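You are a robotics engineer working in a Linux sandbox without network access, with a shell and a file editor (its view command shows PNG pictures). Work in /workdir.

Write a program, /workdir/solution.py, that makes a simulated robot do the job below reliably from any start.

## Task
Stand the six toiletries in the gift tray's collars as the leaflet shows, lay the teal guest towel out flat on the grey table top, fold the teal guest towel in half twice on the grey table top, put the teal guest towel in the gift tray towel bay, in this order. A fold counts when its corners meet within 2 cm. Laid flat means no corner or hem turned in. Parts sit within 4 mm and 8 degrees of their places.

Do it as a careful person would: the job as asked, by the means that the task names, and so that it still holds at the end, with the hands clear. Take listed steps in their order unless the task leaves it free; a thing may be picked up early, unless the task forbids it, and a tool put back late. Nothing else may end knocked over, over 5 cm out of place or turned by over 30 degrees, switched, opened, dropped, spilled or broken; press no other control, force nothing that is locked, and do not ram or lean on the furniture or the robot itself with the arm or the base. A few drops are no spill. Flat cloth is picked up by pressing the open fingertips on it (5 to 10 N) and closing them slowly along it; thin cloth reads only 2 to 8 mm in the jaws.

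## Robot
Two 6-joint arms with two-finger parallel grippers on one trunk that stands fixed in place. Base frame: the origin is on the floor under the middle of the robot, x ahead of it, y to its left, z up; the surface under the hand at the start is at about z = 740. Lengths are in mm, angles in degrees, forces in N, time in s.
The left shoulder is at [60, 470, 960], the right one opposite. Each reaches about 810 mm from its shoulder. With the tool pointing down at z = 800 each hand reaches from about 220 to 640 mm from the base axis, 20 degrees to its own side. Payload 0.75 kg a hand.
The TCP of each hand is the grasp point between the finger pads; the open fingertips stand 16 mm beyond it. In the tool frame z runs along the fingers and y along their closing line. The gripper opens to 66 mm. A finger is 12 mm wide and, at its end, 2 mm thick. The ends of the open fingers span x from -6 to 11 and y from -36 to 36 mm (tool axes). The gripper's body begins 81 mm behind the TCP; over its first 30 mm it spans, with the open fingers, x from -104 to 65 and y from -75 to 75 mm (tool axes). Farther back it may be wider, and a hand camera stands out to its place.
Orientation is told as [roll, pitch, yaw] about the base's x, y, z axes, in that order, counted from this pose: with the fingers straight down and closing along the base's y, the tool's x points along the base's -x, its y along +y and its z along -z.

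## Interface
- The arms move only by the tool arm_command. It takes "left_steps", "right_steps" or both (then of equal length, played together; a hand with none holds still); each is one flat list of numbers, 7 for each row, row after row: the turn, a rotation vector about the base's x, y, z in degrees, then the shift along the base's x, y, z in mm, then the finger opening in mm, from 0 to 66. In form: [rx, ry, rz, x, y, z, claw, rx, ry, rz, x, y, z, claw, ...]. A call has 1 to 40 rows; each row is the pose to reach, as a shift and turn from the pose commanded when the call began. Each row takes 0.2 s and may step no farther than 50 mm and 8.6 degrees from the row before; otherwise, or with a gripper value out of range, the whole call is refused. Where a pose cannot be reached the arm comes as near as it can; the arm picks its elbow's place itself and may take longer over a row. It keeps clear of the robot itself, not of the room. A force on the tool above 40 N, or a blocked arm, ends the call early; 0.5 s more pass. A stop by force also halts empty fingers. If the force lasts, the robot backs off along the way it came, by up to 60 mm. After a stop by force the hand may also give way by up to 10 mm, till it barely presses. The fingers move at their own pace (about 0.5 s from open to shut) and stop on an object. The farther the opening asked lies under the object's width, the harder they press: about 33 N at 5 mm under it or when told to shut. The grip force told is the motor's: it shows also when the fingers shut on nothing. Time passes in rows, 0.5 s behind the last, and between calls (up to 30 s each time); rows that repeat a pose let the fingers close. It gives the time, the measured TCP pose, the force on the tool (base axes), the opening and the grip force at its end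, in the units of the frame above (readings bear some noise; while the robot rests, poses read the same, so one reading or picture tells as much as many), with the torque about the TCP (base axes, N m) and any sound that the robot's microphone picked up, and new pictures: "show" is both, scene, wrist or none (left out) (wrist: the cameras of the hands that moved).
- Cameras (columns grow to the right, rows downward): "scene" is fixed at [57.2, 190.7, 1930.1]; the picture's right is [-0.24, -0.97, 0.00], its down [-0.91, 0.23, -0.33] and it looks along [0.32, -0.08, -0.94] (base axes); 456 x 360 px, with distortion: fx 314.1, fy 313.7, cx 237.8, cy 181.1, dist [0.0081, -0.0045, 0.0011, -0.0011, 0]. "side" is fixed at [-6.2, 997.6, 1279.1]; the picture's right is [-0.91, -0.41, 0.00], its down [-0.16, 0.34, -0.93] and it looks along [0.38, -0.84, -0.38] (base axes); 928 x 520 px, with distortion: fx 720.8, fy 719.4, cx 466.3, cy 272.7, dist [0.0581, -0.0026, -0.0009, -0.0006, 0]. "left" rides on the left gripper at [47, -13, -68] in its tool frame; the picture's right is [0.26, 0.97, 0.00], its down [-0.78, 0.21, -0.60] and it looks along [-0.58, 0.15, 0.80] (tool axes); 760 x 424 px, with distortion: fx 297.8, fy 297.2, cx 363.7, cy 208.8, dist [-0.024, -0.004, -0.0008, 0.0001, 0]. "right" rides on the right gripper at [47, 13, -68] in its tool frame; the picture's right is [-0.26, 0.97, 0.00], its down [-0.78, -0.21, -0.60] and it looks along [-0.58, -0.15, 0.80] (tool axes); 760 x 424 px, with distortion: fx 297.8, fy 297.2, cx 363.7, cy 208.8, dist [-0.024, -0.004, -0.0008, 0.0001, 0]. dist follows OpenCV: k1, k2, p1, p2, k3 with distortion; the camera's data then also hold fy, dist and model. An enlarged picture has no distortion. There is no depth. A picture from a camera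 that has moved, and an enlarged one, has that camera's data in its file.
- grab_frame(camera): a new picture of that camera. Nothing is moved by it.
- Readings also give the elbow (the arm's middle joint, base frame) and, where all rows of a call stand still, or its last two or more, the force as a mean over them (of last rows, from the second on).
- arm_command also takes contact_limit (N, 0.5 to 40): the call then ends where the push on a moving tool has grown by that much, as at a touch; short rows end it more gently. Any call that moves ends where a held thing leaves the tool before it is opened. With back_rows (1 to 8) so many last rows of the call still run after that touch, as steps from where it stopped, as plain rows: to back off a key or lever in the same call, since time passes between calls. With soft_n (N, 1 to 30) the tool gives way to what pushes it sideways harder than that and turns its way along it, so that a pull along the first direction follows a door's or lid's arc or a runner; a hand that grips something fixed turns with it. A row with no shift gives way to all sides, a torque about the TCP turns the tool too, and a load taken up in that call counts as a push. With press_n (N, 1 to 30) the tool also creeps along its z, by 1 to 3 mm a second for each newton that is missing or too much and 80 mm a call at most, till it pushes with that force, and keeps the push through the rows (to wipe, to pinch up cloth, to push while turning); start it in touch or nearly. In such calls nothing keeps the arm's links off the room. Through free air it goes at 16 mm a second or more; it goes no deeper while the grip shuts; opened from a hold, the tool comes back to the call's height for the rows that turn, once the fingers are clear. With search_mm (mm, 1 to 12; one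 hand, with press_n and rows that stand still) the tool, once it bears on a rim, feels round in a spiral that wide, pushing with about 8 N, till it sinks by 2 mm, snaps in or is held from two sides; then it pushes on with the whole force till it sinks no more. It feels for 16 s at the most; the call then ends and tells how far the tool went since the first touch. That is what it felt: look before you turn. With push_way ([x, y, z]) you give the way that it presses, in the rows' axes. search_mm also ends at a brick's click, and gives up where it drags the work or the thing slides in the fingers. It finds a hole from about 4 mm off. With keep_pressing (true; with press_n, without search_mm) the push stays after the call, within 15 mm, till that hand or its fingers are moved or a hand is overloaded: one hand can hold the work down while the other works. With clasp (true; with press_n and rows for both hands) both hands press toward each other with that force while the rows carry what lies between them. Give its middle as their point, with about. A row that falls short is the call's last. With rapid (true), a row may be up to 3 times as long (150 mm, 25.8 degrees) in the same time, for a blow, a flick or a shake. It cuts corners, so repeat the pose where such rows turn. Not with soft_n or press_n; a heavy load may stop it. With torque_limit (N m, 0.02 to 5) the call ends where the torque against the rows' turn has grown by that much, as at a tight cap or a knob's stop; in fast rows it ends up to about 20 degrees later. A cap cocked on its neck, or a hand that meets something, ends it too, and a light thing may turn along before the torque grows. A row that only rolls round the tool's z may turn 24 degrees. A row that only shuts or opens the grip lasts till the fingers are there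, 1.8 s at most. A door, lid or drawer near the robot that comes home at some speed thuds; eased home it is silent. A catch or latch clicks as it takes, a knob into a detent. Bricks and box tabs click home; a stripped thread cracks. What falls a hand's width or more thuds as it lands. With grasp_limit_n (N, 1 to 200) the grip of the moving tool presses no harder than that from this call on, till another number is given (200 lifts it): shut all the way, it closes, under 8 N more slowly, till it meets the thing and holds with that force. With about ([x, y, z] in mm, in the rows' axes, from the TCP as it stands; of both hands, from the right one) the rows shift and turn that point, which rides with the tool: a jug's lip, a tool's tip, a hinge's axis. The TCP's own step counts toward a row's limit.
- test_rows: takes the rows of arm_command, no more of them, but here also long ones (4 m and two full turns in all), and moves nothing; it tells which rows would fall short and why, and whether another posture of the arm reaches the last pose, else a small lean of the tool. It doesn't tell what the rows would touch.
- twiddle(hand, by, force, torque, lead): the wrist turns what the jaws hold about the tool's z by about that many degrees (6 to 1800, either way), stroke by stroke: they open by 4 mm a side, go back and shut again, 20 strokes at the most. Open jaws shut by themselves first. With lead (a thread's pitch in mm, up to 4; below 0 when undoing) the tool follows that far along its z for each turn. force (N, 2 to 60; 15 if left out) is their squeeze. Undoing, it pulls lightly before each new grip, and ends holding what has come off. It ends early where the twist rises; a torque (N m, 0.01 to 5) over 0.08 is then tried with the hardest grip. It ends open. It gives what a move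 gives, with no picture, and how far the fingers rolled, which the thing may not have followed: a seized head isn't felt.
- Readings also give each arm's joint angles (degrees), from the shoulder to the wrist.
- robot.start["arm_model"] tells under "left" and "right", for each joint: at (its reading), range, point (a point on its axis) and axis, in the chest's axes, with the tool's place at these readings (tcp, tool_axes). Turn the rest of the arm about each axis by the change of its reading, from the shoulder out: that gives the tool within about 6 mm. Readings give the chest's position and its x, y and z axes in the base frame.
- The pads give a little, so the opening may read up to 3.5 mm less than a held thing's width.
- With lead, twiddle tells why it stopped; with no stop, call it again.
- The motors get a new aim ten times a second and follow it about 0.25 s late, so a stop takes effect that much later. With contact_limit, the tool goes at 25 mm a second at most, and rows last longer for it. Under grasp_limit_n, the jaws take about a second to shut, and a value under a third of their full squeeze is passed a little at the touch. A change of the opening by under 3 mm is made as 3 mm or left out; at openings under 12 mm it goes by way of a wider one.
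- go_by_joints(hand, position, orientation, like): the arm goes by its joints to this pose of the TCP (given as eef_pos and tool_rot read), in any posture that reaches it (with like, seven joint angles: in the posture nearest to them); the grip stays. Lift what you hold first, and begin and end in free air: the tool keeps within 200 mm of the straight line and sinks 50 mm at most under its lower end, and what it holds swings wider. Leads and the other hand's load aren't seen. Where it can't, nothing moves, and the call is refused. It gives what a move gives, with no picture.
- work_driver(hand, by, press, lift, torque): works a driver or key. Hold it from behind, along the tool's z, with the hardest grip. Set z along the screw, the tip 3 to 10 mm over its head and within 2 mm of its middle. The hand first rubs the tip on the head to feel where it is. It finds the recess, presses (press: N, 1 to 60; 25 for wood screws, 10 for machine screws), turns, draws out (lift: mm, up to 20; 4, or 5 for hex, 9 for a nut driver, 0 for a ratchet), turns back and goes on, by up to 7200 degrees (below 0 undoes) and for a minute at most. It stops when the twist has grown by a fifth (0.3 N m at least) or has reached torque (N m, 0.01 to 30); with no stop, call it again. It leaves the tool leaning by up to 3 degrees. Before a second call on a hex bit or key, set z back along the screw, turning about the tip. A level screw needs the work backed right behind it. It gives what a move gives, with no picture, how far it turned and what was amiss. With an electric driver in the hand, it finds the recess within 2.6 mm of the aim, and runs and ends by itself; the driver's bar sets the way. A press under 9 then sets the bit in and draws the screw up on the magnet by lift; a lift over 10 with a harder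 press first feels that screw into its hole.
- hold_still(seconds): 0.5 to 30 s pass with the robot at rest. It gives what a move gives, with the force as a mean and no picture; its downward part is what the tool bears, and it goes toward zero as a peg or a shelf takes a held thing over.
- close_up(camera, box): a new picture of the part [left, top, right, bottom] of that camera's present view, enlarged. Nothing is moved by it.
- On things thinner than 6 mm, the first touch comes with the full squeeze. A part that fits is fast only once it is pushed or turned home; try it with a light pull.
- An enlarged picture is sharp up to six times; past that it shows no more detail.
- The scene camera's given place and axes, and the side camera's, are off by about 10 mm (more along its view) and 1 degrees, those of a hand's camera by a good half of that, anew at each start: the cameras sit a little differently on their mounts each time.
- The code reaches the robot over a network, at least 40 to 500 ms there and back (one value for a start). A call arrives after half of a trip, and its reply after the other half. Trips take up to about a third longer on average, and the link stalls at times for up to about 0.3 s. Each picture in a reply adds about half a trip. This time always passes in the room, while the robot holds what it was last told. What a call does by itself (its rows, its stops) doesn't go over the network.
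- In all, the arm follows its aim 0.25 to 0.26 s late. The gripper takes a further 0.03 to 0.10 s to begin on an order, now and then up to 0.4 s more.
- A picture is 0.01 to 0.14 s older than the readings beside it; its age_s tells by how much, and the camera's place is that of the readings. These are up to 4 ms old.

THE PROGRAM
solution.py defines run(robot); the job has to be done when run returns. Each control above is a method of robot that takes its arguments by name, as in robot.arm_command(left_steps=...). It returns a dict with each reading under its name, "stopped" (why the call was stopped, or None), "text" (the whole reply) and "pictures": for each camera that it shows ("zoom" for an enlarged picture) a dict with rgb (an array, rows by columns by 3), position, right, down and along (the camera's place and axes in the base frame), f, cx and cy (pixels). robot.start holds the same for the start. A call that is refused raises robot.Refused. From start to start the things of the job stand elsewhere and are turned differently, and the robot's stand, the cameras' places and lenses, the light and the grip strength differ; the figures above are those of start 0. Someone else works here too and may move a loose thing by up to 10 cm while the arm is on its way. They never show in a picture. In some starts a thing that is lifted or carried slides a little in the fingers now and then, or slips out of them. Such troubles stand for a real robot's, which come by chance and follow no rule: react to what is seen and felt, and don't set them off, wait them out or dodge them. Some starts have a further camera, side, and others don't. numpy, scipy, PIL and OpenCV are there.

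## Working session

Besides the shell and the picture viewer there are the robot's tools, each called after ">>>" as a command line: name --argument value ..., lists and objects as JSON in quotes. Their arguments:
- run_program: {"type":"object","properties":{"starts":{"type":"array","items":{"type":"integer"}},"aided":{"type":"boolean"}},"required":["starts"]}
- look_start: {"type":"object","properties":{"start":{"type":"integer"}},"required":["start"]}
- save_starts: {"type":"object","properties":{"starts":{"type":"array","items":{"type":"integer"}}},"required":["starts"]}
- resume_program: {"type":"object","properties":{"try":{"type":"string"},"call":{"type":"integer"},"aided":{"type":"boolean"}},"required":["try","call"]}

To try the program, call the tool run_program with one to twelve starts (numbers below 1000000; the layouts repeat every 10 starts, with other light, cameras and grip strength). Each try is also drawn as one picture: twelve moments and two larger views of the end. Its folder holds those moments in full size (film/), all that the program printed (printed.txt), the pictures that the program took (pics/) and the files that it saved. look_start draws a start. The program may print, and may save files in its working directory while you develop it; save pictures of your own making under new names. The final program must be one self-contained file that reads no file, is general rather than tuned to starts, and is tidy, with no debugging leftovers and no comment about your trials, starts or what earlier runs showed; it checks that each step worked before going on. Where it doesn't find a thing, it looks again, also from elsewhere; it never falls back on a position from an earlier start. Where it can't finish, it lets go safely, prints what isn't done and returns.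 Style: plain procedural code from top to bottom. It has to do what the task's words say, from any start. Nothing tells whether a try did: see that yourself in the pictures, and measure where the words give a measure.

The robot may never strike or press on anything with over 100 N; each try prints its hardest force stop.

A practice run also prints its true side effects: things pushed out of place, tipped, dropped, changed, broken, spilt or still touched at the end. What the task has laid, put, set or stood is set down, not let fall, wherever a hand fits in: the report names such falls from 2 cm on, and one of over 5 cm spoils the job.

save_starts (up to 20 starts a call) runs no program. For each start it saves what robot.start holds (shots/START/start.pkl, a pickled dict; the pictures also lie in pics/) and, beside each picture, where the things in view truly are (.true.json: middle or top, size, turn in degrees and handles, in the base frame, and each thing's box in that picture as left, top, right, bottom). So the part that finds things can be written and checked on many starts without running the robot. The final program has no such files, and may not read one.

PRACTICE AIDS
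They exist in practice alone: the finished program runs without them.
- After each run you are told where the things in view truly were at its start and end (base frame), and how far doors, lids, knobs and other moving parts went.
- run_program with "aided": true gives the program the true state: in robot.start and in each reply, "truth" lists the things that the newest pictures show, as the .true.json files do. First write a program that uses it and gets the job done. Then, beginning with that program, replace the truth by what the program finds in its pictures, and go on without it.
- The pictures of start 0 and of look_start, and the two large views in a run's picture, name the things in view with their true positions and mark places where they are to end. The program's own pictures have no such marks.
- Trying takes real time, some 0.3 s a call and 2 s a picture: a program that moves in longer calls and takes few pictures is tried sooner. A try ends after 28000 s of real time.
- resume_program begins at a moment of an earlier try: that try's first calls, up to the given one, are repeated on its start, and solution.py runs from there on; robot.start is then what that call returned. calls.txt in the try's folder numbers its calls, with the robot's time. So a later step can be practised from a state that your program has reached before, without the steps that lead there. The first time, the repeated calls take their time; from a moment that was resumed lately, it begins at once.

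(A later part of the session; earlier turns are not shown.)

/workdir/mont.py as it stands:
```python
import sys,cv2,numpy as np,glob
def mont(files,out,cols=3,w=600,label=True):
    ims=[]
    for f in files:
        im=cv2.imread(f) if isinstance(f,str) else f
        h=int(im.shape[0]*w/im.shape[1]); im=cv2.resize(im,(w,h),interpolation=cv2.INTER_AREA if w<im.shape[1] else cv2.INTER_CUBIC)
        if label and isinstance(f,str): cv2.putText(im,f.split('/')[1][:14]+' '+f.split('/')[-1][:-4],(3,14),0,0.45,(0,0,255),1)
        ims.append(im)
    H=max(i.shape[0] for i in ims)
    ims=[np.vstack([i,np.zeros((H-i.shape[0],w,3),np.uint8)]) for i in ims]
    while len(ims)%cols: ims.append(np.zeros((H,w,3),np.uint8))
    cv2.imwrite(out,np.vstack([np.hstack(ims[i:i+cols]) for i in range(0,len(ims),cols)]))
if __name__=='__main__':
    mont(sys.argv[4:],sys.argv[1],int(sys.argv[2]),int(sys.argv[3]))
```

```bash
cd /workdir; cat src/j_flat.py src/k_fold.py; cat exp/dev_tail.py
```

```text
# ---------------------------------------------------------------- laying the towel flat

def hang(hand):
    """Lift the towel by the spot that the hand holds until it hangs free before the other hand's camera;
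    gives how far it reaches down."""
    here, other = hand_pose(hand)[0], OTHER[hand]
    top = np.array([S["place"][1] + 100, 60 - 60 * SIDE[hand], TABLE + 480])
    S["arm"][other]["claw"] = 66.0
    travel(other, (at(top - 330 * SIDE[hand] * Y, TABLE + 210), attitude(90 * SIDE[hand], 15)), pace=42)
    sweep({hand: [at(here, max(here[2], TABLE + 130)), at((here + top) / 2, TABLE + 440), top]}, pace=26, rest=5)
    view, S["towel"] = look(other), at(top, TABLE)
    depths = np.arange(230.0, 476, 3)
    plane = hand_pose(hand)[0] + block(np.arange(-110, 111, 3), (0,), -depths).reshape(-1, len(depths), 3)
    widths = (sample(tint(view["rgb"], TEAL, 2.0), project(view, plane)) > 0.035).sum(0)
    return depths[widths > 1].max(initial=230)


def lay_tail(hand, reach):
    """Lower the hanging towel to the hand's side, so that its lowest corner trails on the table."""
    top, aside = hand_pose(hand)[0], SIDE[hand] * Y
    sweep({hand: [at(top, TABLE + reach + 25), at(top + 120 * aside, TABLE + reach - 30),
                  at(top + 250 * aside, TABLE + max(reach - 150, 110))]}, pace=24)


def take_tail(hand):
    """Pinch the tip of the tail that lies before the hand; tells whether it was caught."""
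    cloth = towel_map([look(hand)], TABLE + PLY / 2, 2.0)
    tips = vertices(outline_of(cloth, MAP_LOW, 2.0), 165) if cloth.sum() > 500 else []
    for tip in sorted(tips, key=lambda tip: tip["angle"] / 4 - SIDE[hand] * tip["point"][1])[:1]:
        for _, pose in pinches(hand, tip, 18)[:1]:
            return bool(pinch({hand: pose}, {hand: tip}))
    return False


def spread_diagonal(hand):
    """Pass the towel from hand to hand, each taking the corner that hangs lowest, until they hold two
    opposite corners; then spread it, doubled along that diagonal."""
    for turn_number in range(6):
        reach = hang(hand)
        if not has_cloth(hand):
            return
        lay_tail(hand, reach)
        if not has_cloth(hand) or not take_tail(OTHER[hand]):
            continue
        if reach < 405 - 10 * turn_number:
            lift_abreast(min(reach - 50, 250), 400)
        elif spread_out(min(reach - 45, 390), True):
            return
        hand = OTHER[hand] if has_cloth(OTHER[hand]) else hand
    put_down(hand)


def put_down(hand):
    """Lower what the hand holds of the towel to the table, and let go."""
    y, near = S["place"]
    S["towel"] = np.array([near + 130, y - 50, TABLE])
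    sweep({hand: [at(S["towel"], max(hand_pose(hand)[0][2], TABLE + 150)), S["towel"] + 45 * Z]}, pace=20)
    release({hand: np.zeros(3)})


def take_anywhere(loop):
    """Pinch the towel at the sharpest vertex that a hand can reach, or farther in where it may lie in plies."""
    inset = 42 if len(hems_of(loop)) > 2 and area_of(loop) < 0.6 else S["dice"].uniform(20, 30)
    options = [(cost + vertex["angle"] / 15 + S["dice"].uniform(0, 2), hand, vertex, pose)
               for vertex in vertices(loop, 165) for hand in HANDS for cost, pose in pinches(hand, vertex, inset)[:1]]
    for _, hand, vertex, pose in sorted(options, key=lambda option: option[0])[:1]:
        pinch({hand: pose}, {hand: vertex})


def upper_hem(views, loop):
    """Where the towel lies doubled along a diagonal, a pair of spots on the long hem of the upper ply. That hem
    shows as a dark line from one end of the diagonal across the lower ply."""
    gaps = np.linalg.norm(loop[:, None] - loop, axis=2)
    tips, polygon = loop[list(np.unravel_index(gaps.argmax(), gaps.shape))], loop[:, :2].astype(np.float32)
    if gaps.max() < 400:
        return []
    ways, lines = np.arange(60.0, 356, 5), []
    for end, far_end in (tips, tips[::-1]):
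        side = np.sign(np.cross(far_end - end, loop.mean(0) - end)[2])
        for angle, offset, _ in block(np.arange(28, 58), np.arange(-21, 40, 3), (0,)):
            along = heading(bearing(far_end - end) + side * angle)
            inward = -side * np.cross(Z, along)
            lines.append((at(end + offset * inward, TABLE + 1.5 * PLY), along, inward))
    starts, alongs, inwards = (np.array(part)[:, None] for part in zip(*lines))
    points = starts + alongs * ways[:, None]
    depth = np.array([cv2.pointPolygonTest(polygon, (x, y), True) for x, y in points[:, ::4, :2].reshape(-1, 2)])
    depth = np.repeat(depth.reshape(len(lines), -1), 4, axis=1)[:, :len(ways)]
    dark = np.clip(shade(views, points, inwards) - 0.08, 0, 0.12) * np.where(depth > 14, 1, 0.3 * (depth > -8))
    best = dark.sum(1).argmax()
    start, along, inward = lines[best]
    last = ways[dark[best] > 0].max(initial=0)
    spots = []
    for way in (max(55, ways[(dark[best] > 0) & (depth[best] > -8)].min(initial=0) - 10), last - 25):
        point = at(start + way * along, TABLE)
        spot = spot_on(loop, point, inward, 36)
        spots.append(moved(spot, point - spot["point"], inward))
    return [(0, *spots)] if length(spots[0]["point"] - spots[1]["point"]) > 170 else []


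def hem_pairs(loop, hem):
    """Pairs of spots near the ends of a hem, with how much less good they are than its corners."""
    first, last = (end["point"] for end in hem["ends"])
    return [(a + b, spot_on(loop, first + (29 + 24 * a) * hem["along"], hem["inward"]),
             spot_on(loop, last - (29 + 24 * b) * hem["along"], hem["inward"]))
            for a in range(3) for b in range(3) if hem["length"] - 24 * (a + b) > 255]


def long_hems(loop):
    """Pairs of spots on the long hems; the hem that was held last is the likeliest to be turned in."""
    return [(cost + abs(TOWEL[1] - hem["length"]) / 15 + hem["bulge"] / 8 + 2 * (abs(hem["middle"][0] - S["laid"]) < 80)
             + 3 * abs(hem["along"][0]) + S["dice"].uniform(0, 1.5), a, b)
            for hem in hems_of(loop) for cost, a, b in hem_pairs(loop, hem) if np.ptp(loop @ hem["along"]) > TOWEL[1] - 28]


def spread_hem(poses, spots):
    """Pinch a hem with both hands, anew where one has caught a second ply, and spread the towel by it."""
    if not pinch(poses, spots):
        return False
    for gape, push in RETRIES():
        thick = [hand for hand in HANDS if opening(hand) > 6.2]
        if thick:
            goals = {hand: (at(hand_pose(hand)[0] + 7 * heading(S["dice"].uniform(0, 360)), TABLE + 1.5 * PLY), hand_pose(hand)[1])
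                     for hand in thick}
            release({hand: 0 * X for hand in thick}, height=15)
            come_down(goals, gape, 2, push)
            if not gather({hand: 0 * X for hand in thick}, push):
                return False
    span = hand_pose("left")[0] - hand_pose("right")[0]
    spread_out(length(span), np.cross(span, spots["left"]["inward"])[2] > 0)
    return True


def RETRIES():
    return [(S["dice"].choice([22.0, 30.0]), float(S["dice"].choice([3, 7]))) for _ in range(2)]


def by_corners(hem):
    """The two spots of a hem by which it is folded."""
    return [moved(end, sign * 26 * hem["along"], hem["inward"]) for end, sign in zip(hem["ends"], (1, -1))]


def far_hold(hems):
    return best_pair([(0, *by_corners(hems[2]))], 8, ACROSS)


def lies_flat(hems):
    """Whether these four hems are those of the whole towel, lying as the folds need it."""
    y, near = S["place"]
    corners = np.array([hem["ends"][0]["point"] for hem in hems])
    return (all(abs(hem["length"] - size) < 16 and hem["bulge"] < 12 for hem, size in zip(hems, TOWEL[::-1] * 2))
            and hems[0]["inward"][0] > 0.97 and corners[:, 0].min() > near - 22 and abs(corners[:, 1].mean() - y) < 45
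            and far_hold(hems))


def lay_flat():
    """Spread the towel again and again until it lies flat; gives its hems."""
    passes, doubled = 0, False
    for _ in range(40):
        views, loop = survey_towel()
        hems = oblong(loop)
        if hems and lies_flat(hems):
            return hems
        pairs = long_hems(loop) if area_of(loop) > 0.68 else upper_hem(views, loop) if doubled else []
        hold = passes < 5 and best_pair(pairs, 18)
        passes = passes + 1 if hold else 0
        if not hold:
            take_anywhere(loop)
        elif spread_hem(*hold):
            doubled = False
        for hand in [hand for hand in HANDS if has_cloth(hand)][:1]:
            spread_diagonal(hand)
            passes, doubled = 0, True
    raise GiveUp("the towel does not come to lie flat")


# ---------------------------------------------------------------- folding

ARC = ((0.09, 0.2), (0.3, 0.3), (0.55, 0.3), (0.78, 0.19), (0.92, 0.07), (1, 0))  # shares of the way: along and up


def landing_axes(hand, point, yaw, back):
    """The attitude in which the hand best lays a hem down at the point: its fingers leaning back toward the crease."""
    points = obstacles(heap=False)
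    for dip, tilt, _ in block((12, 6, 0, -9, -18), (0, 15, -15, 30, -30), (0,)):
        pose = point, turn(np.cross(back, Z) * dip) @ attitude(yaw, tilt)
        if slack(hand, pose) > 6 and trunk_gap(hand, pose) > 10 and clearance(pose, hand_boxes(None, 42), points) > 12:
            return pose[1]
    return leaning(hand, point, yaw, points)[1]


def fold_over(poses, spots, marks, gape, plies, allowance):
    """Pinch the spots on one hem and lay them on the marks on the opposite one; tells whether the cloth was caught."""
    offsets = pinch(poses, spots, gape, plies)
    if not offsets:
        return False
    starts, yaws, ends = {hand: hand_pose(hand) for hand in spots}, {hand: yaw_of(hand) for hand in spots}, {}

    def aim(hand, mark):
        back, across = marks[hand]["inward"], unit(marks[hand]["inward"] - spots[hand]["inward"])
        reflected = offsets[hand] - 2 * across * (offsets[hand] @ across)
        point = at(mark + reflected + allowance, TABLE + 12 + 2 * PLY * plies)
        yaw = yaws[hand] + 2 * wrap(bearing(across) + 90 - yaws[hand], 180)
        ends[hand] = point, landing_axes(hand, point, yaw, back)

    def arc(stages):
        steps = {hand: step_between(starts[hand], ends[hand]) for hand in spots}
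        return [{hand: nudged(starts[hand], step * share + np.r_[0, 0, 0, Z * rise * length(step[3:])])
                 for hand, step in steps.items()} for share, rise in stages]

    marks = {hand: dict(mark, point=mark["point"] + (15 if plies == 1 else 5) * mark["inward"]) for hand, mark in marks.items()}
    for hand in spots:
        aim(hand, marks[hand]["point"])
    together(*arc(ARC[:-2]), pace=20)
    for hand in spots:
        seen = sight_vertex(hand, marks[hand], TABLE + PLY * (plies - 0.5))
        if seen is not None:
            aim(hand, seen)
    together(*arc(ARC[-2:]), pace=12)
    release({hand: -unit(along_jaws(hand, mark["inward"])) for hand, mark in marks.items()}, 55 * (plies - 1))
    return True


ALLOW = [np.zeros(3), 3 * X - 11 * Y]


def fold_once(hems):
    """Fold the far hem onto the near one."""
    return fold_over(*far_hold(hems), dict(zip(HANDS, by_corners(hems[0]))), 40, 1, ALLOW[0])


def fold_again(loop, hems):
    """Fold the left end onto the right one. A deep bite stiffens the hem, so that its corners turn over with it."""
    _, right, _, left = hems
    spot = spot_on(loop, left["ends"][1]["point"] - 70 * left["along"], left["inward"], 50)
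    mark = spot_on(loop, right["ends"][0]["point"] + 70 * right["along"], right["inward"], 50)
    options = pinches("left", spot, 22, ACROSS, 12)
    return options and fold_over(dict(left=options[0][1]), dict(left=spot), dict(left=mark), 60, 2, ALLOW[1])


def beside(hand, corner):
    """The pose from which the hand sees both hems at one of the folded towel's near corners from outside."""
    point = np.array([max(corner[0] - 25, 226), corner[1] + 55 * SIDE[hand], TABLE + 45])
    return leaning(hand, point, 0, obstacles())


def scoop(end, bite=48, height=18, askew=-20):
    """Take all four plies by their corners. The hand rolls while it closes, so that the outer finger stays on the
    table and gets under them. Tells whether they were caught."""
    spot = moved(end["ends"][0], 23 * end["along"], turn(Z * askew) @ end["inward"])
    options = pinches("right", spot, bite - 12, ACROSS, 35) or pinches("right", spot, bite - 12, ACROSS, 25)
    if not options:
        return False
    axes = options[0][1][1]
    jaws = unit(axes[:, 1] * [1, 1, 0]) * np.sign(axes[:, 1] @ spot["inward"])
    steepest = np.degrees(np.arcsin(abs(axes[2, 1])))

    def rolled(inner, width):
        dip, hinge = min(np.degrees(np.arcsin(height / width)), steepest), np.cross(jaws, Z)
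        return inner - turn(hinge * dip) @ jaws * width / 2, turn(hinge * (dip - steepest)) @ axes

    point, start = rolled(spot["point"] + bite * spot["inward"] + height * Z, 62)
    if not touch_cloth(dict(right=(point - 7 * Z, start)), dict(right=spot), 62.0, 4):
        return False
    inner = hand_pose("right")[0] + 31 * start[:, 1] * np.sign(start[:, 1] @ jaws)
    go("right", *(rolled(inner, width) for width in range(58, 29, -4)), widen=-4, press_n=8, push_way=[0, 0, -1])
    return gather(dict(right=jaws), 8)


def lay_in(frame, spin, check=True):
    def over_bay(*offsets):
        return dict(right=list(placed(frame(), np.array(offsets) + [BAY - 44, -52, TRAY_FLOOR])))

    here = hand_pose("right")[0]
    sweep(dict(right=[here + [45, 60, 130], here + [45, 60, 250]]), spin, pace=18)
    if check:
        sweep(over_bay((20, 20, 260)), pace=25)
        if not follow_tray(look("right"), 8):
            regain_tray()
    sweep(over_bay((64, 165, 250), (64, 165, 200)), pace=25, rest=4)
    sweep(over_bay((36, 95, 155), (8, 25, 55), (0, 0, 18)), pace=18)
    release(dict(right=frame()[1] @ -unit(Y + 0.35 * X)), COMB[0])
    S["towel"] = placed(frame(), BAY * X)


COMB = [20]


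# ======== development only
import pickle, time, traceback, sys
np.set_printoptions(suppress=True, linewidth=200, precision=1)
TRUE = {}
NAMES={'bath foam':'small bath foam bottle','soap':'rose soap carton','shower gel':'small shower gel bottle','bath oil':'bath oil vial','lip balm':'lip balm stick','body butter':'body butter jar','towel':'teal guest towel','tray':'gift tray','leaflet':'gift set leaflet'}
def log(*a):
    with open('log.txt','a') as f: f.write(' '.join(str(x) for x in a)+'\n')
def true(name): return TRUE.get(NAMES.get(name,name))
class Proxy:
    def __init__(s,robot):
        s.r=robot; s.start=robot.start; s.Refused=robot.Refused; s.n=0; s.t0=time.time(); s.note(robot.start)
    def note(s,r):
        for t in r.get('truth') or []: TRUE[t['name']]=t
    def __getattr__(s,k):
        def call(**a):
            r=getattr(s.r,k)(**a); s.n+=1; s.note(r)
            f=sys._getframe(1); chain_=[]
            while f and len(chain_)<5 and f.f_code.co_name!='run': chain_.append(f.f_code.co_name); f=f.f_back
            who='<'.join(c for c in chain_ if c not in('command','go','<dictcomp>','<listcomp>'))
            if k=='arm_command':
                S['reply']=r
                log(f"#{s.n} t={r['time']:.0f} real={time.time()-s.t0:.0f} {who}",*[f"{h[0]} n={len(a[h+'_steps'])//7} {hand_pose(h)[0]} F={force(h)} o={opening(h)} g={r[h+'_grip_force']}" for h in HANDS if h+'_steps' in a],{x:y for x,y in a.items() if 'steps' not in x} or '',r['stopped'] or '',[l[:200] for l in r['text'].splitlines() if 'short' in l] or '',[l for l in r['text'].splitlines() if 'sound' in l.lower() or 'heard' in l.lower()] or '')
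            else: log(f"#{s.n} {k} {a.get('camera','')} {who}")
            return r
        return call
KEEP=[]
def keep(tag,view,**more):
    KEEP.append(dict({k:v for k,v in view.items() if k not in('rgb','raw')},tag=tag,u8=np.clip(view['raw'],0,255).astype(np.uint8),truth=dict(TRUE),n=S['robot'].n,**more))
def dump():
    pickle.dump((KEEP,{k:v for k,v in S.items() if k not in('robot','reply')}),open('keep.pkl','wb'))
def save_state(name):
    pickle.dump(dict({k:v for k,v in S.items() if k not in('robot','reply')},reply={k:v for k,v in S['reply'].items() if k!='pictures'}),open(name,'wb'))
def tpose(name):
    t=true(name); return np.r_[t['centre'],t['yaw'],t['tilt']] if t else None
def spy():
    G=globals(); fi,ft=fit_item,fit_tray
    def fit_item_(view,name,guess,doubt,spread,hidden=False):
        p,share=fi(view,name,guess,doubt,spread,hidden); who=sys._getframe(1).f_code.co_name
        if who not in('recognise','<listcomp>'):
            t=tpose(name)
            log(f'   fit {name} {who} share={share:.2f} step={step_between(guess,p)} mid={middle_of(name,p)} tilt={np.degrees(np.arccos(min(1,p[1][2,2]))):.1f} true={t}')
            keep(who,view,item=name,guess=guess,fit=p,share=share,held=dict(S['held']),tray=S['tray'],items=dict(S['item']),args=(doubt,spread))
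        return p,share
    def fit_tray_(view,guess,doubt,hidden=False):
        r=ft(view,guess,doubt,hidden); who=sys._getframe(1).f_code.co_name
        if who=='follow_tray': log(f'   tray share={r[1]:.2f} step={step_between(guess,r[0])} at={r[0][0]} {turn_of(r[0][1])} true={tpose("tray")}')
        return r
    tf=track_face
    def track_face_(view,name,guess,face,hand_at):
        p,m=tf(view,name,guess,face,hand_at); t=tpose(name); tt=true('tray')
        rel=placed(inverse(S['tray']),middle_of(name,p))-placed(inverse((at(tt['centre'],TABLE),turn(Z*(tt['yaw']+90)))),t[:3])
        log(f'   track {name} match={m:.2f} step={step_between(guess,p)} err_rel_tray={rel} true={t}')
        keep('track',view,item=name,guess=guess,fit=p,share=m,held=dict(S['held']),tray=S['tray'],items=dict(S['item']),face=face)
        return p,m
    G['fit_item'],G['fit_tray'],G['track_face']=fit_item_,fit_tray_,track_face_
def begin(robot):
    set_up_arms(robot); set_up_cameras(robot)
    S.update(leaflet=None,item={},heap=np.empty((0,3)),packed=[],collar={n:n for n in ITEMS}); S['ruled out']=[]; S['failed poses']=[]; S['misses']=[]
    learn_balance(view_of('scene',robot.start['pictures']['scene']))
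    learn_the_rig()
    log('tray',S['tray'][0],tpose('tray'))
    for h in HANDS: log(h,S['arm'][h]['offsets'],S['camera'][h]['error'])
    take_stock()
    try: read_leaflet(); log('COLLAR',S['collar'],S['robot'].n)
    except GiveUp: log('COLLAR unread')
    log('leaflet',S['leaflet'] and (placed(S['leaflet'],96.5*X),bearing(S['leaflet'][1][:,0])-90),tpose('leaflet'))
    for n,p in S['item'].items(): log(n,middle_of(n,p),round(bearing(p[1][:,0])),standing(p),tpose(n))
import glob
def resume(robot):
    r=robot.start
    for f in sorted(glob.glob('/workdir/runs/*/state*.pkl'),reverse=True):
        try: s=pickle.load(open(f,'rb'))
        except Exception: continue
        p=s.get('reply',{})
        if abs(p.get('time',-9)-r['time'])<1.2 and all(length(np.array(p[h+'_eef_pos'])-r.get(h+'_eef_pos',p[h+'_eef_pos']))<3 for h in HANDS):
            S.update(s); S.update(robot=robot,reply=r if 'left_eef_pos' in r else p); robot.n=s.get('calls',0) or int(open(f.rsplit('/',1)[0]+'/calls.txt').read().splitlines()[-1].split()[0]); log('resumed',f); return
    raise RuntimeError('no state')
def mark(tag=''):
    S['calls']=S['robot'].n; save_state(f'state_{S["calls"]}.pkl'); log('MARK',tag,S['calls'])
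def tc(fresh=True):
    if fresh: S['robot'].grab_frame(camera='scene')
    t=true('towel'); return np.array(t['own_corners'],float)
def snap(tag,cam='scene'):
    v=look(cam,block((170,640),(-260,330),(TABLE,)) if cam=='scene' else None); keep(tag,v); t=true('towel')
    log('SNAP',tag,np.array(t['own_corners']).round().astype(int).tolist(),'open',t.get('lies_open'),'top',t.get('top_z')); return v
def side(tag,box=((180,560),(-80,330),(TABLE,TABLE+140))):
    if 'side' not in S['camera']:
        p=S['robot'].grab_frame(camera='side')['pictures']['side']
        S['camera']['side']=dict(given=camera_pose(p),error=np.zeros(6),lens=lens_of(p),balance=np.ones(3))
    v=look('side',block(*box)); keep(tag,v); t=true('towel')
    log('SNAP',tag,np.array(t['own_corners']).round().astype(int).tolist(),'open',t.get('lies_open'),'top',t.get('top_z')); return v
def shown(tag,views,loop):
    if not views: log("SHOW none"); return
    t=true('towel'); C=np.array(t['own_corners'],float); V=vertices(loop)
    KEEP.append(dict(tag=tag,map=[np.nan_to_num(from_above(v,np.where(behind_fingers(v)[...,None],np.float32(0),v['rgb']),(130,-330),(700,370),TABLE+3,1.5)).clip(0,255).astype(np.uint8) for v in views],loop=loop,V=V,C=C,n=S['robot'].n,towel=S['towel'],views=[dict({k:x for k,x in v.items() if k not in('rgb','raw')},u8=np.clip(v['raw'],0,255).astype(np.uint8)) for v in views]))
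    log('SHOW',tag,C.round().astype(int).tolist(),'open',t.get('lies_open'),'top',t.get('top_z'),'hems',[(round(h['length']),round(h['bulge'])) for h in hems_of(loop)])
def show(tag):
    views,loop=survey_towel(); KEEP[-1]['tag']=tag; return views,loop,vertices(loop)
def spy_cloth():
    G=globals(); sv=sight_vertex; lk=look; last={}; S.setdefault('laid',0)
    def look_(*a): last['v']=lk(*a); return last['v']
    def sight_vertex_(hand,vertex,*a):
        p=sv(hand,vertex,*a); C=tc(False); log('   sight',hand,vertex['point'],'->',p,'true',C[np.linalg.norm(C-vertex['point'],axis=1).argmin()])
        if CLOSE: keep('sight',last['v'],sets=[((vertex['point'] if p is None else p)+vertex['rim']+3*Z,(0,255,255))])
        return p
    su,pn,hg,tt,la=survey_towel,pinch,hang,take_tail,lift_abreast
    def survey_(*a):
        r=su(*a); shown('',*r); mark(); return r
    def pinch_0(goals,*a):
        log('   hold',[(h[0],p[0][:2].round().tolist(),round(bearing(-p[1][:,0])),round(np.degrees(np.arccos(-p[1][2,2])))) for h,p in goals.items()])
        if KEEP and 'map' in KEEP[-1] and 'hold' not in KEEP[-1]: KEEP[-1]['hold']=[p[0] for p in goals.values()]; KEEP[-1]['who']=[h[0].upper() for h in goals]
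        return pn(goals,*a)
    def hang_(hand):
        r=hg(hand); C=tc(False); p=hand_pose(hand)[0]; keep('hang %d'%r,last['v'])
        log('   hang',hand,r,'true',round(p[2]-C[:,2].min()),'from corners',np.linalg.norm(C-p,axis=1).round(),opening(hand)); return r
    def take_tail_(hand):
        v=lk(hand); keep('tail',v); return tt(hand)
    def lift_(*a):
        r=la(*a); C=tc(); log('   lifted',a,r,[np.linalg.norm(C-hand_pose(h)[0],axis=1).round().tolist() for h in HANDS]); return r
    G['look'],G['sight_vertex'],G['survey_towel'],G['pinch'],G['hang'],G['take_tail'],G['lift_abreast']=look_,sight_vertex_,survey_,pinch_0,hang_,take_tail_,lift_
CLOSE=False
```

```bash
cd /workdir; cat exp/e8.py; cat dev.py; cat tl.sh mk.py; ls runs/052_start15 runs/052_start14; tail -5 runs/052_start15/calls.txt
```

```text
def spreads():
    C=tc(False)[:,:2]; d=np.linalg.norm(C[:,None]-C,axis=2); return d
class Late(Exception): pass
def elapsed(): return time.time()-S['robot'].t0
def shot(tag,hand,c,**more):
    keep(tag,look(hand,c+block((-30,65),(-65*SIDE[hand],30*SIDE[hand]),(0,25))),corner=c,shot=True,order=S.get('order'),**more)
def CC(): return tc(False)[S['order']]
def view_corners(tag,corners,high=False):
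    for h,c in corners.items():
        S['arm'][h]['claw']=0.0
        if length(hand_pose(h)[0]-beside(h,c)[0])>130: travel(h,beside(h,c),pace=42)
    far={h:[beside(h,c)] for h,c in corners.items() if length(hand_pose(h)[0]-beside(h,c)[0])>12}
    if far: move({h:[raised(hand_pose(h),TABLE+45)]+p for h,p in far.items()},pace=30)
    for h,c in corners.items(): shot(tag,h,c)
    if high:
        move({h:[shifted(h,np.array([25,-35*SIDE[h],50]))] for h in corners},pace=30)
        for h,c in corners.items(): shot(tag+'hi',h,c)
def nudge(tag,tops,shifts,plies,rng):
    gape=float(rng.choice([0,30])); push=float(rng.choice([1.5,3,6])); inset=float(rng.choice([22,32]))
    pts=obstacles(); C0=CC()
    goals={h:leaning(h,np.array([max(p[0]+inset,228),p[1]-SIDE[h]*(inset+gape/2),TABLE+PLY*plies]),0,pts) for h,p in tops.items()}
    come_down(goals,gape,plies,push)
    a={h:hand_pose(h)[0] for h in tops}
    for h in tops: shot(tag+'p0',h,at(tops[h],TABLE))
    C1=CC()
    move({h:[shifted(h,at(shifts[h],0))] for h in tops},pace=4,rest=1,press_n=push,push_way=[0,0,-1])
    b={h:hand_pose(h)[0] for h in tops}; F={h:force(h) for h in tops}
    tc(); C2=CC()
    together({h:shifted(h,(TABLE+48-hand_pose(h)[0][2])*Z) for h in tops},pace=10)
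    return dict(tag=tag,gape=gape,push=push,inset=inset,shifts=shifts,a=a,b=b,F=F,C0=C0,C1=C1,C2=C2,tops=tops)
def note(N):
    N['C3']=CC(); KEEP.append(dict(tag='nudge',N=N))
    for h in N['a']:
        log('NUDGE',N['tag'],h,N['gape'],N['push'],N['inset'],'want',N['shifts'][h][:2],'hand',(N['b'][h]-N['a'][h])[:2],'z',N['a'][h][2].round(),'moved',(N['C3']-N['C0'])[:,:2].round().astype(int).tolist())
def spy_folds():
    G=globals(); pn,rl,ga,sv=pinch,release,gather,survey_towel
    def pinch_(*a):
        r=pn(*a); log('   bites',r and [b[:2] for b in r.values()],[opening(h) for h in a[0]],'PINCH',len(a[0]),a[2:],bool(r),sys._getframe(1).f_code.co_name); return r
    def gather_(s,p):
        g=S['arm'][next(iter(s))]['claw']; r=ga(s,p); log('   GATHER',sys._getframe(1).f_code.co_name,g,p,r,[(h[0],opening(h)) for h in s]); return r
    def release_(w,*a,**k):
        if sys._getframe(1).f_code.co_name in('fold_over','lay_in'): tc(); log('   landed',[(hand_pose(h)[0].round().tolist(),opening(h)) for h in w],CC().round().astype(int).tolist())
        rl(w,*a,**k)
    def survey_():
        if elapsed()>LIMIT+420: raise Late()
        return sv()
    G['pinch'],G['release'],G['gather'],G['survey_towel']=pinch_,release_,gather_,survey_
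LIMIT=3500
def rel(): C=CC()[:,:2]; return [spreads().max().round(),C[2]-C[1],C[3]-C[1],C[0]-C[1]]
def towel_trial():
    rng=np.random.default_rng(int(S['tray'][0][1]**2*7)%1000); y,near=S['place']
    for cycle in range(12):
        t0=time.time(); n0=S['robot'].n
        log('===== flatten'); hems=lay_flat(); C=tc(False); dump()
        order=S['order']=[np.linalg.norm(C-h['ends'][0]['point'],axis=1).argmin() for h in hems]
        log('RES0',S['robot'].n-n0,round(time.time()-t0),true('towel').get('lies_open'),C[order].round().astype(int).tolist())
        corners=dict(zip(HANDS,[e['point'] for e in hems[0]['ends']]))
        view_corners('f0',corners)
        ALLOW[0]=rng.choice([4,10])*X-4*Y; ALLOW[1]=3*X-19*Y
        log('===== fold 1')
        if not fold_once(hems): continue
        view_corners('f1',corners,True); C=CC()[:,:2]
        log('RES1',ALLOW[0],C[3]-C[0],C[2]-C[1])
        if max(length(C[3]-C[0]),length(C[2]-C[1]))>70: continue
        for rnd in range(4):
            C=CC(); err=dict(left=C[0]-4*Y-C[3],right=C[1]-C[2])
            if rnd==1: err={h:e+np.array([rng.uniform(-12,14),rng.uniform(-10,10),0]) for h,e in err.items()}
            if rnd==3 and max(length(e[:2]) for e in err.values())<5: break
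            N=nudge('n1',dict(left=C[3],right=C[2]),err,2,rng)
            view_corners('f1n',corners); note(N)
        loop=survey_towel()[1]; hems=oblong(loop); C=CC()[:,:2]; KEEP[-1].update(tag='F1',order=order)
        log('RES1N',C[3]-C[0],C[2]-C[1],hems and [round(h['length']) for h in hems])
        if not hems or area_of(loop)>0.6: continue
        log('===== fold 2')
        if not fold_again(loop,hems): continue
        corners=dict(right=hems[0]['ends'][1]['point']); park('left')
        view_corners('f2',corners,True); log('RES2',*rel()); dump()
        if spreads().max()>80: continue
        for rnd in range(3):
            C=CC(); err=dict(right=(C[1]+C[2])/2+3*Y-C[0])
            if rnd==1: err={h:e+np.array([rng.uniform(-12,12),rng.uniform(-10,12),0]) for h,e in err.items()}
            N=nudge('n2',dict(right=C[0]),err,4,rng)
            view_corners('f2n',corners); note(N)
        log('RES2N',*rel())
        for k in range(5):
            loop=survey_towel()[1]; hems=oblong(loop); KEEP[-1].update(tag='F2',order=order)
            if not hems:
                H=[h for h in hems_of(loop) if h['inward'][1]>0.8]
                if not H or area_of(loop)>0.35: break
                hems=[None,H[0]]
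            last=k==4 or elapsed()>LIMIT
            how=dict(bite=rng.choice([42,50]),height=rng.choice([13,18,22]),askew=rng.choice([-20,-35])); COMB[0]=rng.choice([0,20])
            log('===== carry',how,COMB[0]); before=rel()
            if not scoop(hems[1],**how): log('RES3 none'); continue
            tc(); log('   scooped',opening('right'),*rel(),CC()[:,2])
            frame=(lambda: S['tray']) if last else (lambda: (np.array([near+85-BAY,y-80,TABLE-TRAY_FLOOR]),np.eye(3)))
            sw=sweep; first=[1]
            def sweep_(*a,**k):
                sw(*a,**k)
                if first: first.pop(); tc(); log('   hangs',opening('right'),np.linalg.norm(CC()-hand_pose('right')[0],axis=1).round())
            globals()['sweep']=sweep_
            lay_in(frame,wrap(bearing(frame()[1][:,0])-bearing(hems[1]['along'])),last)
            globals()['sweep']=sw
            c=at(placed(frame(),np.array([BAY-73,-88,0])),TABLE)
            if last:
                S['arm']['right']['claw']=0.0; go('right',raised(hand_pose('right'),TABLE+110))
                go('right',(beside('right',c)[0]+55*Z,beside('right',c)[1])); shot('bay','right',c,tray=S['tray'])
            else: view_corners('f3',dict(right=c))
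            log('RES3',how,COMB[0],*before,'->',*rel(),np.array(true('towel')['centre'])-placed(frame(),BAY*X),last)
            if last:
                travel('right',pose_to_see('right',placed(S['tray'],-35*X),attitude(0,-20),330),pace=40); keep('bayall',look('right',tray_points()),tray=S['tray'],order=order); park('right'); return
            if spreads().max()>90: break
        if elapsed()>LIMIT-600: return
def run(robot):
    robot=Proxy(robot)
    try:
        begin(robot); S['towel']=at(S['heap'].mean(0),TABLE); S['dice']=np.random.default_rng(0)
        S['table edge']=S['tray'][0][0]-TRAY_HALF-45
        for n in ITEMS:
            log('=====',n); pack(n)
        S['heap']=np.empty((0,3)); park('left'); choose_place(); log('PLACE',S['place']); spy_cloth(); spy_folds()
        towel_trial()
    except Late: log('LATE')
    except Exception: log(traceback.format_exc()); print('failed')
    log('END',robot.n); dump(); save_state('state.pkl')
import pickle,types,sys,glob,time
exec(''.join(open(f).read() for f in sorted(glob.glob('/workdir/src/[a-y]_*.py'))))
np.set_printoptions(suppress=True,linewidth=200,precision=2)
def tr(r,name):
    for t in r.get('truth') or []:
        if t['name']==name: return t
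def boot(start):
    rb=types.SimpleNamespace(start=start); set_up_arms(rb); set_up_cameras(rb); return rb
def draw(view,sets,k=1):
    im=np.clip(view['rgb'],0,255).astype(np.uint8)[...,::-1].copy()
    if k!=1: im=cv2.resize(im,None,fx=k,fy=k,interpolation=cv2.INTER_CUBIC)
    for P,c in sets:
        if len(P)==0: continue
        for u in (project(view,P)+.5)*k-.5:
            if np.abs(u).max()<5000: cv2.circle(im,(int(u[0]*16),int(u[1]*16)),12,c,-1,cv2.LINE_AA,4)
    return im
from mont import mont
NAMES={'bath foam':'small bath foam bottle','soap':'rose soap carton','shower gel':'small shower gel bottle','bath oil':'bath oil vial','lip balm':'lip balm stick','body butter':'body butter jar','towel':'teal guest towel','tray':'gift tray','leaflet':'gift set leaflet'}
def load(run):
    K,s=pickle.load(open(f'/workdir/runs/{run}/keep.pkl','rb')); S.clear(); S.update(s)
    for k in K:
        k['raw']=k['u8'].astype(np.float32); k['rgb']=k['raw']*S['camera'][k['name']]['balance'].astype(np.float32)
    return K
import json
def state(run):
    S.clear(); S.update(pickle.load(open(f'/workdir/runs/{run}/state.pkl','rb')))
def pic(run,f,name=None,op=None):
    p=json.load(open(f'/workdir/runs/{run}/pics/{f}.json')); p['rgb']=cv2.imread(f'/workdir/runs/{run}/pics/{f}.png')[...,::-1].copy()
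    v=view_of(name or f.split('_')[1],p)
    if op is not None: v['opening']=op
    return v
#!/bin/bash
grep -v "grab_f\|close_up\|settle<" /workdir/runs/$1/log.txt | grep "${2:-.}" | sed -E "s/ real=[0-9]+//; s/ t=[0-9]+//; s/ +/ /g; s/move<//; s/<body//; s/\. / /g; s/ g=[0-9.]+//g; s/\{'press_n.*\}//" | cut -c1-${3:-170}
import sys,glob
src=''.join(open(f).read() for f in sorted(glob.glob('/workdir/src/[a-z]_*.py')))
if len(sys.argv)>1: src+=open('/workdir/exp/dev_tail.py').read()+''.join(open(f).read() for f in sys.argv[1:] if f!='-')
compile(src,'solution.py','exec'); open('/workdir/solution.py','w').write(src); print(len(src.splitlines()),'lines')
runs/052_start14:
calls.txt
film
film.png
keep.pkl
log.txt
pics
printed.txt
solution.py
state.pkl

runs/052_start15:
calls.txt
film
film.png
log.txt
pics
printed.txt
solution.py
288 444.8 s arm_command
289 445.1 s grab_frame
290 446.3 s arm_command
291 451.2 s arm_command
292 451.4 s grab_frame
```

```bash
cd /workdir; tail -22 runs/052_start15/log.txt | cut -c1-260; ls -la runs/052_start15/pics | tail -6; cat runs/052_start15/printed.txt | head
```

```text
#271 t=416 real=586 move<pick<pack l n=2 [472.8 317.5 818.1] F=[-1.   0.  -6.9] o=16.7 g=21.9    
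#272 t=421 real=592 move<travel<carry l n=19 [300.7 -30.  822.2] F=[ 1.3 -1.4  4.4] o=16.7 g=21.7    
#273 grab_frame left look<set_down<pack
#274 t=424 real=597 move<set_down<pack l n=2 [302.7 -31.  814.4] F=[ 1.6 -1.9  3.8] o=16.7 g=21.4    
#275 t=425 real=599 move<set_down<pack l n=2 [300.8 -31.9 807.5] F=[ 0.1 -1.2  3.7] o=16.7 g=21.3    
#276 t=426 real=600 move<set_down<pack l n=2 [300.4 -31.9 797.1] F=[-0.7  0.2  3.1] o=16.7 g=21.5    
#277 t=427 real=601 move<set_down<pack l n=2 [302.5 -31.2 790.6] F=[ 0.4 -2.1  3.3] o=16.7 g=21.5    
#278 t=428 real=603 move<set_down<pack l n=2 [301.9 -32.1 785. ] F=[-4.4  9.7  3.6] o=16.7 g=21.6    
#279 t=431 real=606 set_claws<let_go<set_down<pack l n=4 [302.  -33.1 785. ] F=[-0.9  0.6  0. ] o=33.8 g=0.0    
#280 t=432 real=607 move<let_go<set_down l n=3 [291.5 -16.3 816.4] F=[  5.1 -11.1  -4.3] o=33.8 g=0.0    
#281 t=435 real=610 move<travel<overview l n=11 [ 265.4  323.4 1082. ] F=[-1.6 -1.6 -4.1] o=33.8 g=0.1    
#282 grab_frame left look<overview<pack
#283 t=439 real=614 move<travel<approach r n=13 [292.4 -47.9 811.9] F=[-4.3 -7.1  2.1] o=44.5 g=0.0    
#284 close_up right look<examine<approach<pick<pack
#285 t=441 real=618 move<settle<pick<pack r n=2 [293.7 -48.3 821.1] F=[ 5.9  8.5 -3.5] o=44.5 g=0.0    
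#286 t=442 real=619 move<pick<pack r n=3 [301.3 -29.3 787.5] F=[-2.7 -7.7  3. ] o=44.5 g=0.0    
#287 close_up right look<pick<pack
#288 t=445 real=622 set_claws<pick<pack r n=7 [301.9 -27.5 787.9] F=[-4.3 -9.   1.4] o=16.9 g=21.4    
#289 grab_frame right look<pick<pack
#290 t=446 real=625 move<pick<pack r n=2 [300.4 -29.8 818.4] F=[ 0.2 -1.3 -5.8] o=16.9 g=21.3    
#291 t=451 real=632 move<travel<carry r n=20 [ 489.2 -411.4  845.2] F=[1.8 1.1 4.1] o=16.7 g=21.5    
#292 grab_frame right look<sight_collar<insert<pack
-rw-r--r-- 1 agent agent    194 Jan  1  1970 327_zoom.json
-rw-r--r-- 1 agent agent 345956 Jan  1  1970 327_zoom.png
-rw-r--r-- 1 agent agent    273 Jan  1  1970 329_right.json
-rw-r--r-- 1 agent agent 338955 Jan  1  1970 329_right.png
-rw-r--r-- 1 agent agent    272 Jan  1  1970 332_right.json
-rw-r--r-- 1 agent agent 355779 Jan  1  1970 332_right.png
```

```bash
cd /workdir; grep -n "=====" runs/052_start14/log.txt; grep -n "bath oil" runs/052_start14/log.txt | cut -c1-220 | head -60
```

```text
62:===== shower gel
88:===== bath foam
133:===== soap
183:===== body butter
229:===== lip balm
272:===== bath oil
440:    log('=====',n); pack(n)
54:COLLAR {'shower gel': 'shower gel', 'bath foam': 'bath foam', 'soap': 'soap', 'body butter': 'body butter', 'lip balm': 'lip balm', 'bath oil': 'bath oil'} 50
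61:bath oil [425.7 168.7 772. ] 7 True [424. 175. 772. 145.   0.]
272:===== bath oil
444:<run_path>.GiveUp: the bath oil could not be stood in its collar
```

```bash
cd /workdir; free -m; cat /sys/fs/cgroup/memory.max /sys/fs/cgroup/memory.events /sys/fs/cgroup/memory.peak 2>/dev/null; dmesg 2>/dev/null | tail; cat runs/052_start15/pics/332_right.json; grep -n "tray \|left \[\|right \[" runs/052_start15/log.txt | head -8 | cut -c1-200; ls -la runs/052_start15 runs/052_start14
```

```text
               total        used        free      shared  buff/cache   available
Mem:            3984         361        3400          13         471        3623
Swap:              0           0           0
{"position": [475.4, -487.2, 906.3], "right": [-0.9578, 0.2363, 0.1633], "down": [0.2567, 0.4489, 0.856], "along": [0.129, 0.8618, -0.4906], "f": 297.8, "cx": 363.7, "cy": 208.8, "fy": 297.2, "dist": [-0.024, -0.004, -0.0008, 0.0001, 0], "model": "radial", "age_s": 0.025}41:tray [ 368.7 -308.5  740. ] [ 363. -310.  755.  -90.    0.]
42:left [-0.3 -0.1  0.   1.6 -0.6 -0.5] [ 0.2  0.1 -0. ]
43:right [ 1.3  0.2 -0.2 -2.6 -1.9  0.6] [-0.5 -0.4 -0.1]
runs/052_start14:
total 1476
drwxr-xr-x   4 agent agent    4096 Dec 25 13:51 .
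drwxr-xr-x 115 agent agent    4096 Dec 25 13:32 ..
-rw-r--r--   1 agent agent    9558 Jan  1  1970 calls.txt
drwxr-xr-x   2 agent agent    4096 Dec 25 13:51 film
-rw-r--r--   1 agent agent 1229327 Jan  1  1970 film.png
-rw-r--r--   1 agent agent   29130 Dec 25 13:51 keep.pkl
-rw-r--r--   1 agent agent   34697 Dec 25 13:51 log.txt
drwxr-xr-x   2 agent agent   20480 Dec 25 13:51 pics
-rw-r--r--   1 agent agent       7 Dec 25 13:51 printed.txt
-rw-r--r--   1 agent agent  122120 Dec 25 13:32 solution.py
-rw-r--r--   1 agent agent   32559 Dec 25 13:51 state.pkl

runs/052_start15:
total 1244
drwxr-xr-x   4 agent agent    4096 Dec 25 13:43 .
drwxr-xr-x 115 agent agent    4096 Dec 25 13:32 ..
-rw-r--r--   1 agent agent    6691 Jan  1  1970 calls.txt
drwxr-xr-x   2 agent agent    4096 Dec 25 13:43 film
-rw-r--r--   1 agent agent 1083889 Jan  1  1970 film.png
-rw-r--r--   1 agent agent   26381 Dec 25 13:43 log.txt
drwxr-xr-x   2 agent agent   12288 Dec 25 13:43 pics
-rw-r--r--   1 agent agent       0 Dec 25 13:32 printed.txt
-rw-r--r--   1 agent agent  122120 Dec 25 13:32 solution.py
```

```bash
cd /workdir; sed -n 272,330p runs/052_start14/log.txt | cut -c1-200
```

```text
===== bath oil
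#256 t=399 real=566 move<travel<park r n=5 [ 300.1 -489.6 1044.6] F=[-0.7  0.5 -5.9] o=33.6 g=0.1    
#257 t=404 real=570 move<travel<approach l n=18 [439.8 922.2 810.8] F=[ -9.6 -11.5   2.2] o=48.6 g=0.1    
#258 close_up left look<examine<approach<pick<pack
#259 grab_frame left look<examine<approach<pick<pack
#260 t=407 real=580 move<travel<approach l n=1 [447.1 934.2 818.3] F=[-10.  -11.9   1.7] o=48.6 g=0.1    
#261 close_up left look<examine<approach<pick<pack
#262 grab_frame left look<examine<approach<pick<pack
#263 t=410 real=586 move<travel<approach l n=1 [445.8 933.  814.4] F=[12.8 13.4 -3.9] o=48.6 g=0.1    
#264 close_up left look<examine<approach<pick<pack
#265 grab_frame left look<examine<approach<pick<pack
#266 t=414 real=594 move<travel<approach l n=1 [445.1 932.5 820.3] F=[ 8.9 11.8 -4.1] o=48.6 g=0.1    
#267 close_up left look<examine<approach<pick<pack
#268 grab_frame left look<examine<approach<pick<pack
#269 t=420 real=603 move<travel<overview l n=17 [ 261.3  335.1 1085. ] F=[-4.7  4.5 -5.3] o=48.6 g=0.0    
#270 grab_frame left look<overview<search_item<pack
#271 t=428 real=612 move<travel<approach l n=35 [411.3 944.3 823.4] F=[ -6.1 -13.8   1.6] o=48.6 g=0.2    
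#272 close_up left look<examine<approach<pick<pack
#273 grab_frame left look<examine<approach<pick<pack
#274 t=434 real=622 move<travel<approach l n=1 [418.6 947.9 829.1] F=[-1.1 -2.4 -3.1] o=48.6 g=0.1    
#275 close_up left look<examine<approach<pick<pack
#276 grab_frame left look<examine<approach<pick<pack
#277 t=440 real=634 move<travel<approach l n=2 [422.7 935.1 829.7] F=[ 7.1 14.2 -4.1] o=48.6 g=0.0    
#278 close_up left look<examine<approach<pick<pack
#279 grab_frame left look<examine<approach<pick<pack
#280 t=445 real=645 move<travel<approach l n=1 [419.6 940.9 837. ] F=[ -6.4 -13.5   2. ] o=48.6 g=0.1    
#281 close_up left look<examine<approach<pick<pack
#282 grab_frame left look<examine<approach<pick<pack
#283 t=457 real=661 move<travel<overview l n=35 [ 258.2  336.1 1079.9] F=[ 0.3 -0.5 -5.2] o=48.6 g=0.0    
#284 grab_frame left look<overview<search_item<pack
#285 t=462 real=667 move<travel<approach l n=17 [443.  927.5 812.2] F=[ -9.8 -11.9   2.8] o=48.4 g=0.1    
#286 close_up left look<examine<approach<pick<pack
#287 grab_frame left look<examine<approach<pick<pack
#288 t=466 real=680 move<travel<approach l n=1 [446.8 935.5 819.9] F=[ -9.1 -11.3   1.7] o=48.6 g=0.1    
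#289 close_up left look<examine<approach<pick<pack
#290 grab_frame left look<examine<approach<pick<pack
#291 t=470 real=687 move<travel<approach l n=1 [448.7 937.  822.8] F=[-5.1 -7.1 -1.4] o=48.6 g=0.0    
#292 close_up left look<examine<approach<pick<pack
#293 grab_frame left look<examine<approach<pick<pack
#294 t=473 real=694 move<travel<approach l n=1 [447.1 935.9 819.2] F=[ 7.8  8.2 -0.1] o=48.6 g=0.0    
#295 close_up left look<examine<approach<pick<pack
#296 grab_frame left look<examine<approach<pick<pack
#297 t=480 real=703 move<travel<overview l n=17 [ 260.   333.8 1076.9] F=[-4.7  4.1 -5.4] o=48.6 g=0.1    
#298 grab_frame left look<overview<search_item<pack
#299 t=488 real=712 move<travel<approach l n=35 [413.2 942.5 825.1] F=[ -7.  -13.1   1.3] o=48.6 g=0.1    
#300 close_up left look<examine<approach<pick<pack
#301 grab_frame left look<examine<approach<pick<pack
#302 t=494 real=723 move<travel<approach l n=2 [423.2 938.6 824.6] F=[ 6.8 13.7 -4.7] o=48.6 g=0.1    
#303 close_up left look<examine<approach<pick<pack
#304 grab_frame left look<examine<approach<pick<pack
#305 t=499 real=733 move<travel<approach l n=1 [421.4 940.7 830.3] F=[ 0.5 -0.5 -6.2] o=48.6 g=0.0    
#306 close_up left look<examine<approach<pick<pack
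#307 grab_frame left look<examine<approach<pick<pack
#308 t=504 real=743 move<travel<approach l n=1 [420.  940.9 833.2] F=[ 7.9 15.3 -4. ] o=48.6 g=0.0    
#309 close_up left look<examine<approach<pick<pack
#310 grab_frame left look<examine<approach<pick<pack
#311 t=517 real=760 move<travel<overview l n=36 [ 258.9  334.8 1085.4] F=[-0.4 -0.1 -5.8] o=48.6 g=0.1    
#312 grab_frame left look<overview<search_item<pack
#313 t=525 real=770 move<travel<approach l n=35 [414.2 942.  821. ] F=[ -7.9 -14.    2.1] o=48.6 g=0.2    
```

```bash
cd /workdir; cat pv.py; grep -n "overview" runs/052_start14/log.txt | grep grab | head -12; python3 pv.py 3 640 052_start14 52 78 123 170 215 259 270 261 273
```

```text
import sys,glob,re,cv2,numpy as np
from mont import mont
def pics(run):
    calls=[int(re.match(r'#(\d+)',l).group(1)) for l in open(f'runs/{run}/log.txt') if re.match(r'#\d+ (grab_frame|close_up)',l)]
    fs=sorted([f for f in glob.glob(f'runs/{run}/pics/*.png') if not f.split('/')[-1].startswith('000')],key=lambda f:int(f.split('/')[-1].split('_')[0]))
    return dict(zip(calls,fs)),len(calls),len(fs)
if __name__=='__main__':
    run=sys.argv[3]; P,a,b=pics(run); print(a,b)
    ims=[]
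    for n in sys.argv[4:]:
        im=cv2.imread(P[int(n)]); cv2.putText(im,n,(5,30),0,1,(0,255,255),2); ims.append(im)
    mont(ims,'v/a.png',int(sys.argv[1]),int(sys.argv[2]))
46:#43 grab_frame right look<overview<take_stock<begin
49:#46 grab_frame left look<overview<take_stock<begin
51:#48 grab_frame left look<overview<take_stock<begin
64:#52 grab_frame left look<overview<pack
108:#95 grab_frame left look<overview<pack
158:#144 grab_frame left look<overview<pack
203:#188 grab_frame left look<overview<pack
249:#233 grab_frame left look<overview<pack
287:#270 grab_frame left look<overview<search_item<pack
301:#284 grab_frame left look<overview<search_item<pack
315:#298 grab_frame left look<overview<search_item<pack
329:#312 grab_frame left look<overview<search_item<pack
190 190Traceback (most recent call last):
  File "/workdir/pv.py", line 11, in <module>
    im=cv2.imread(P[int(n)]); cv2.putText(im,n,(5,30),0,1,(0,255,255),2); ims.append(im)
                  ~^^^^^^^^
KeyError: 123
```

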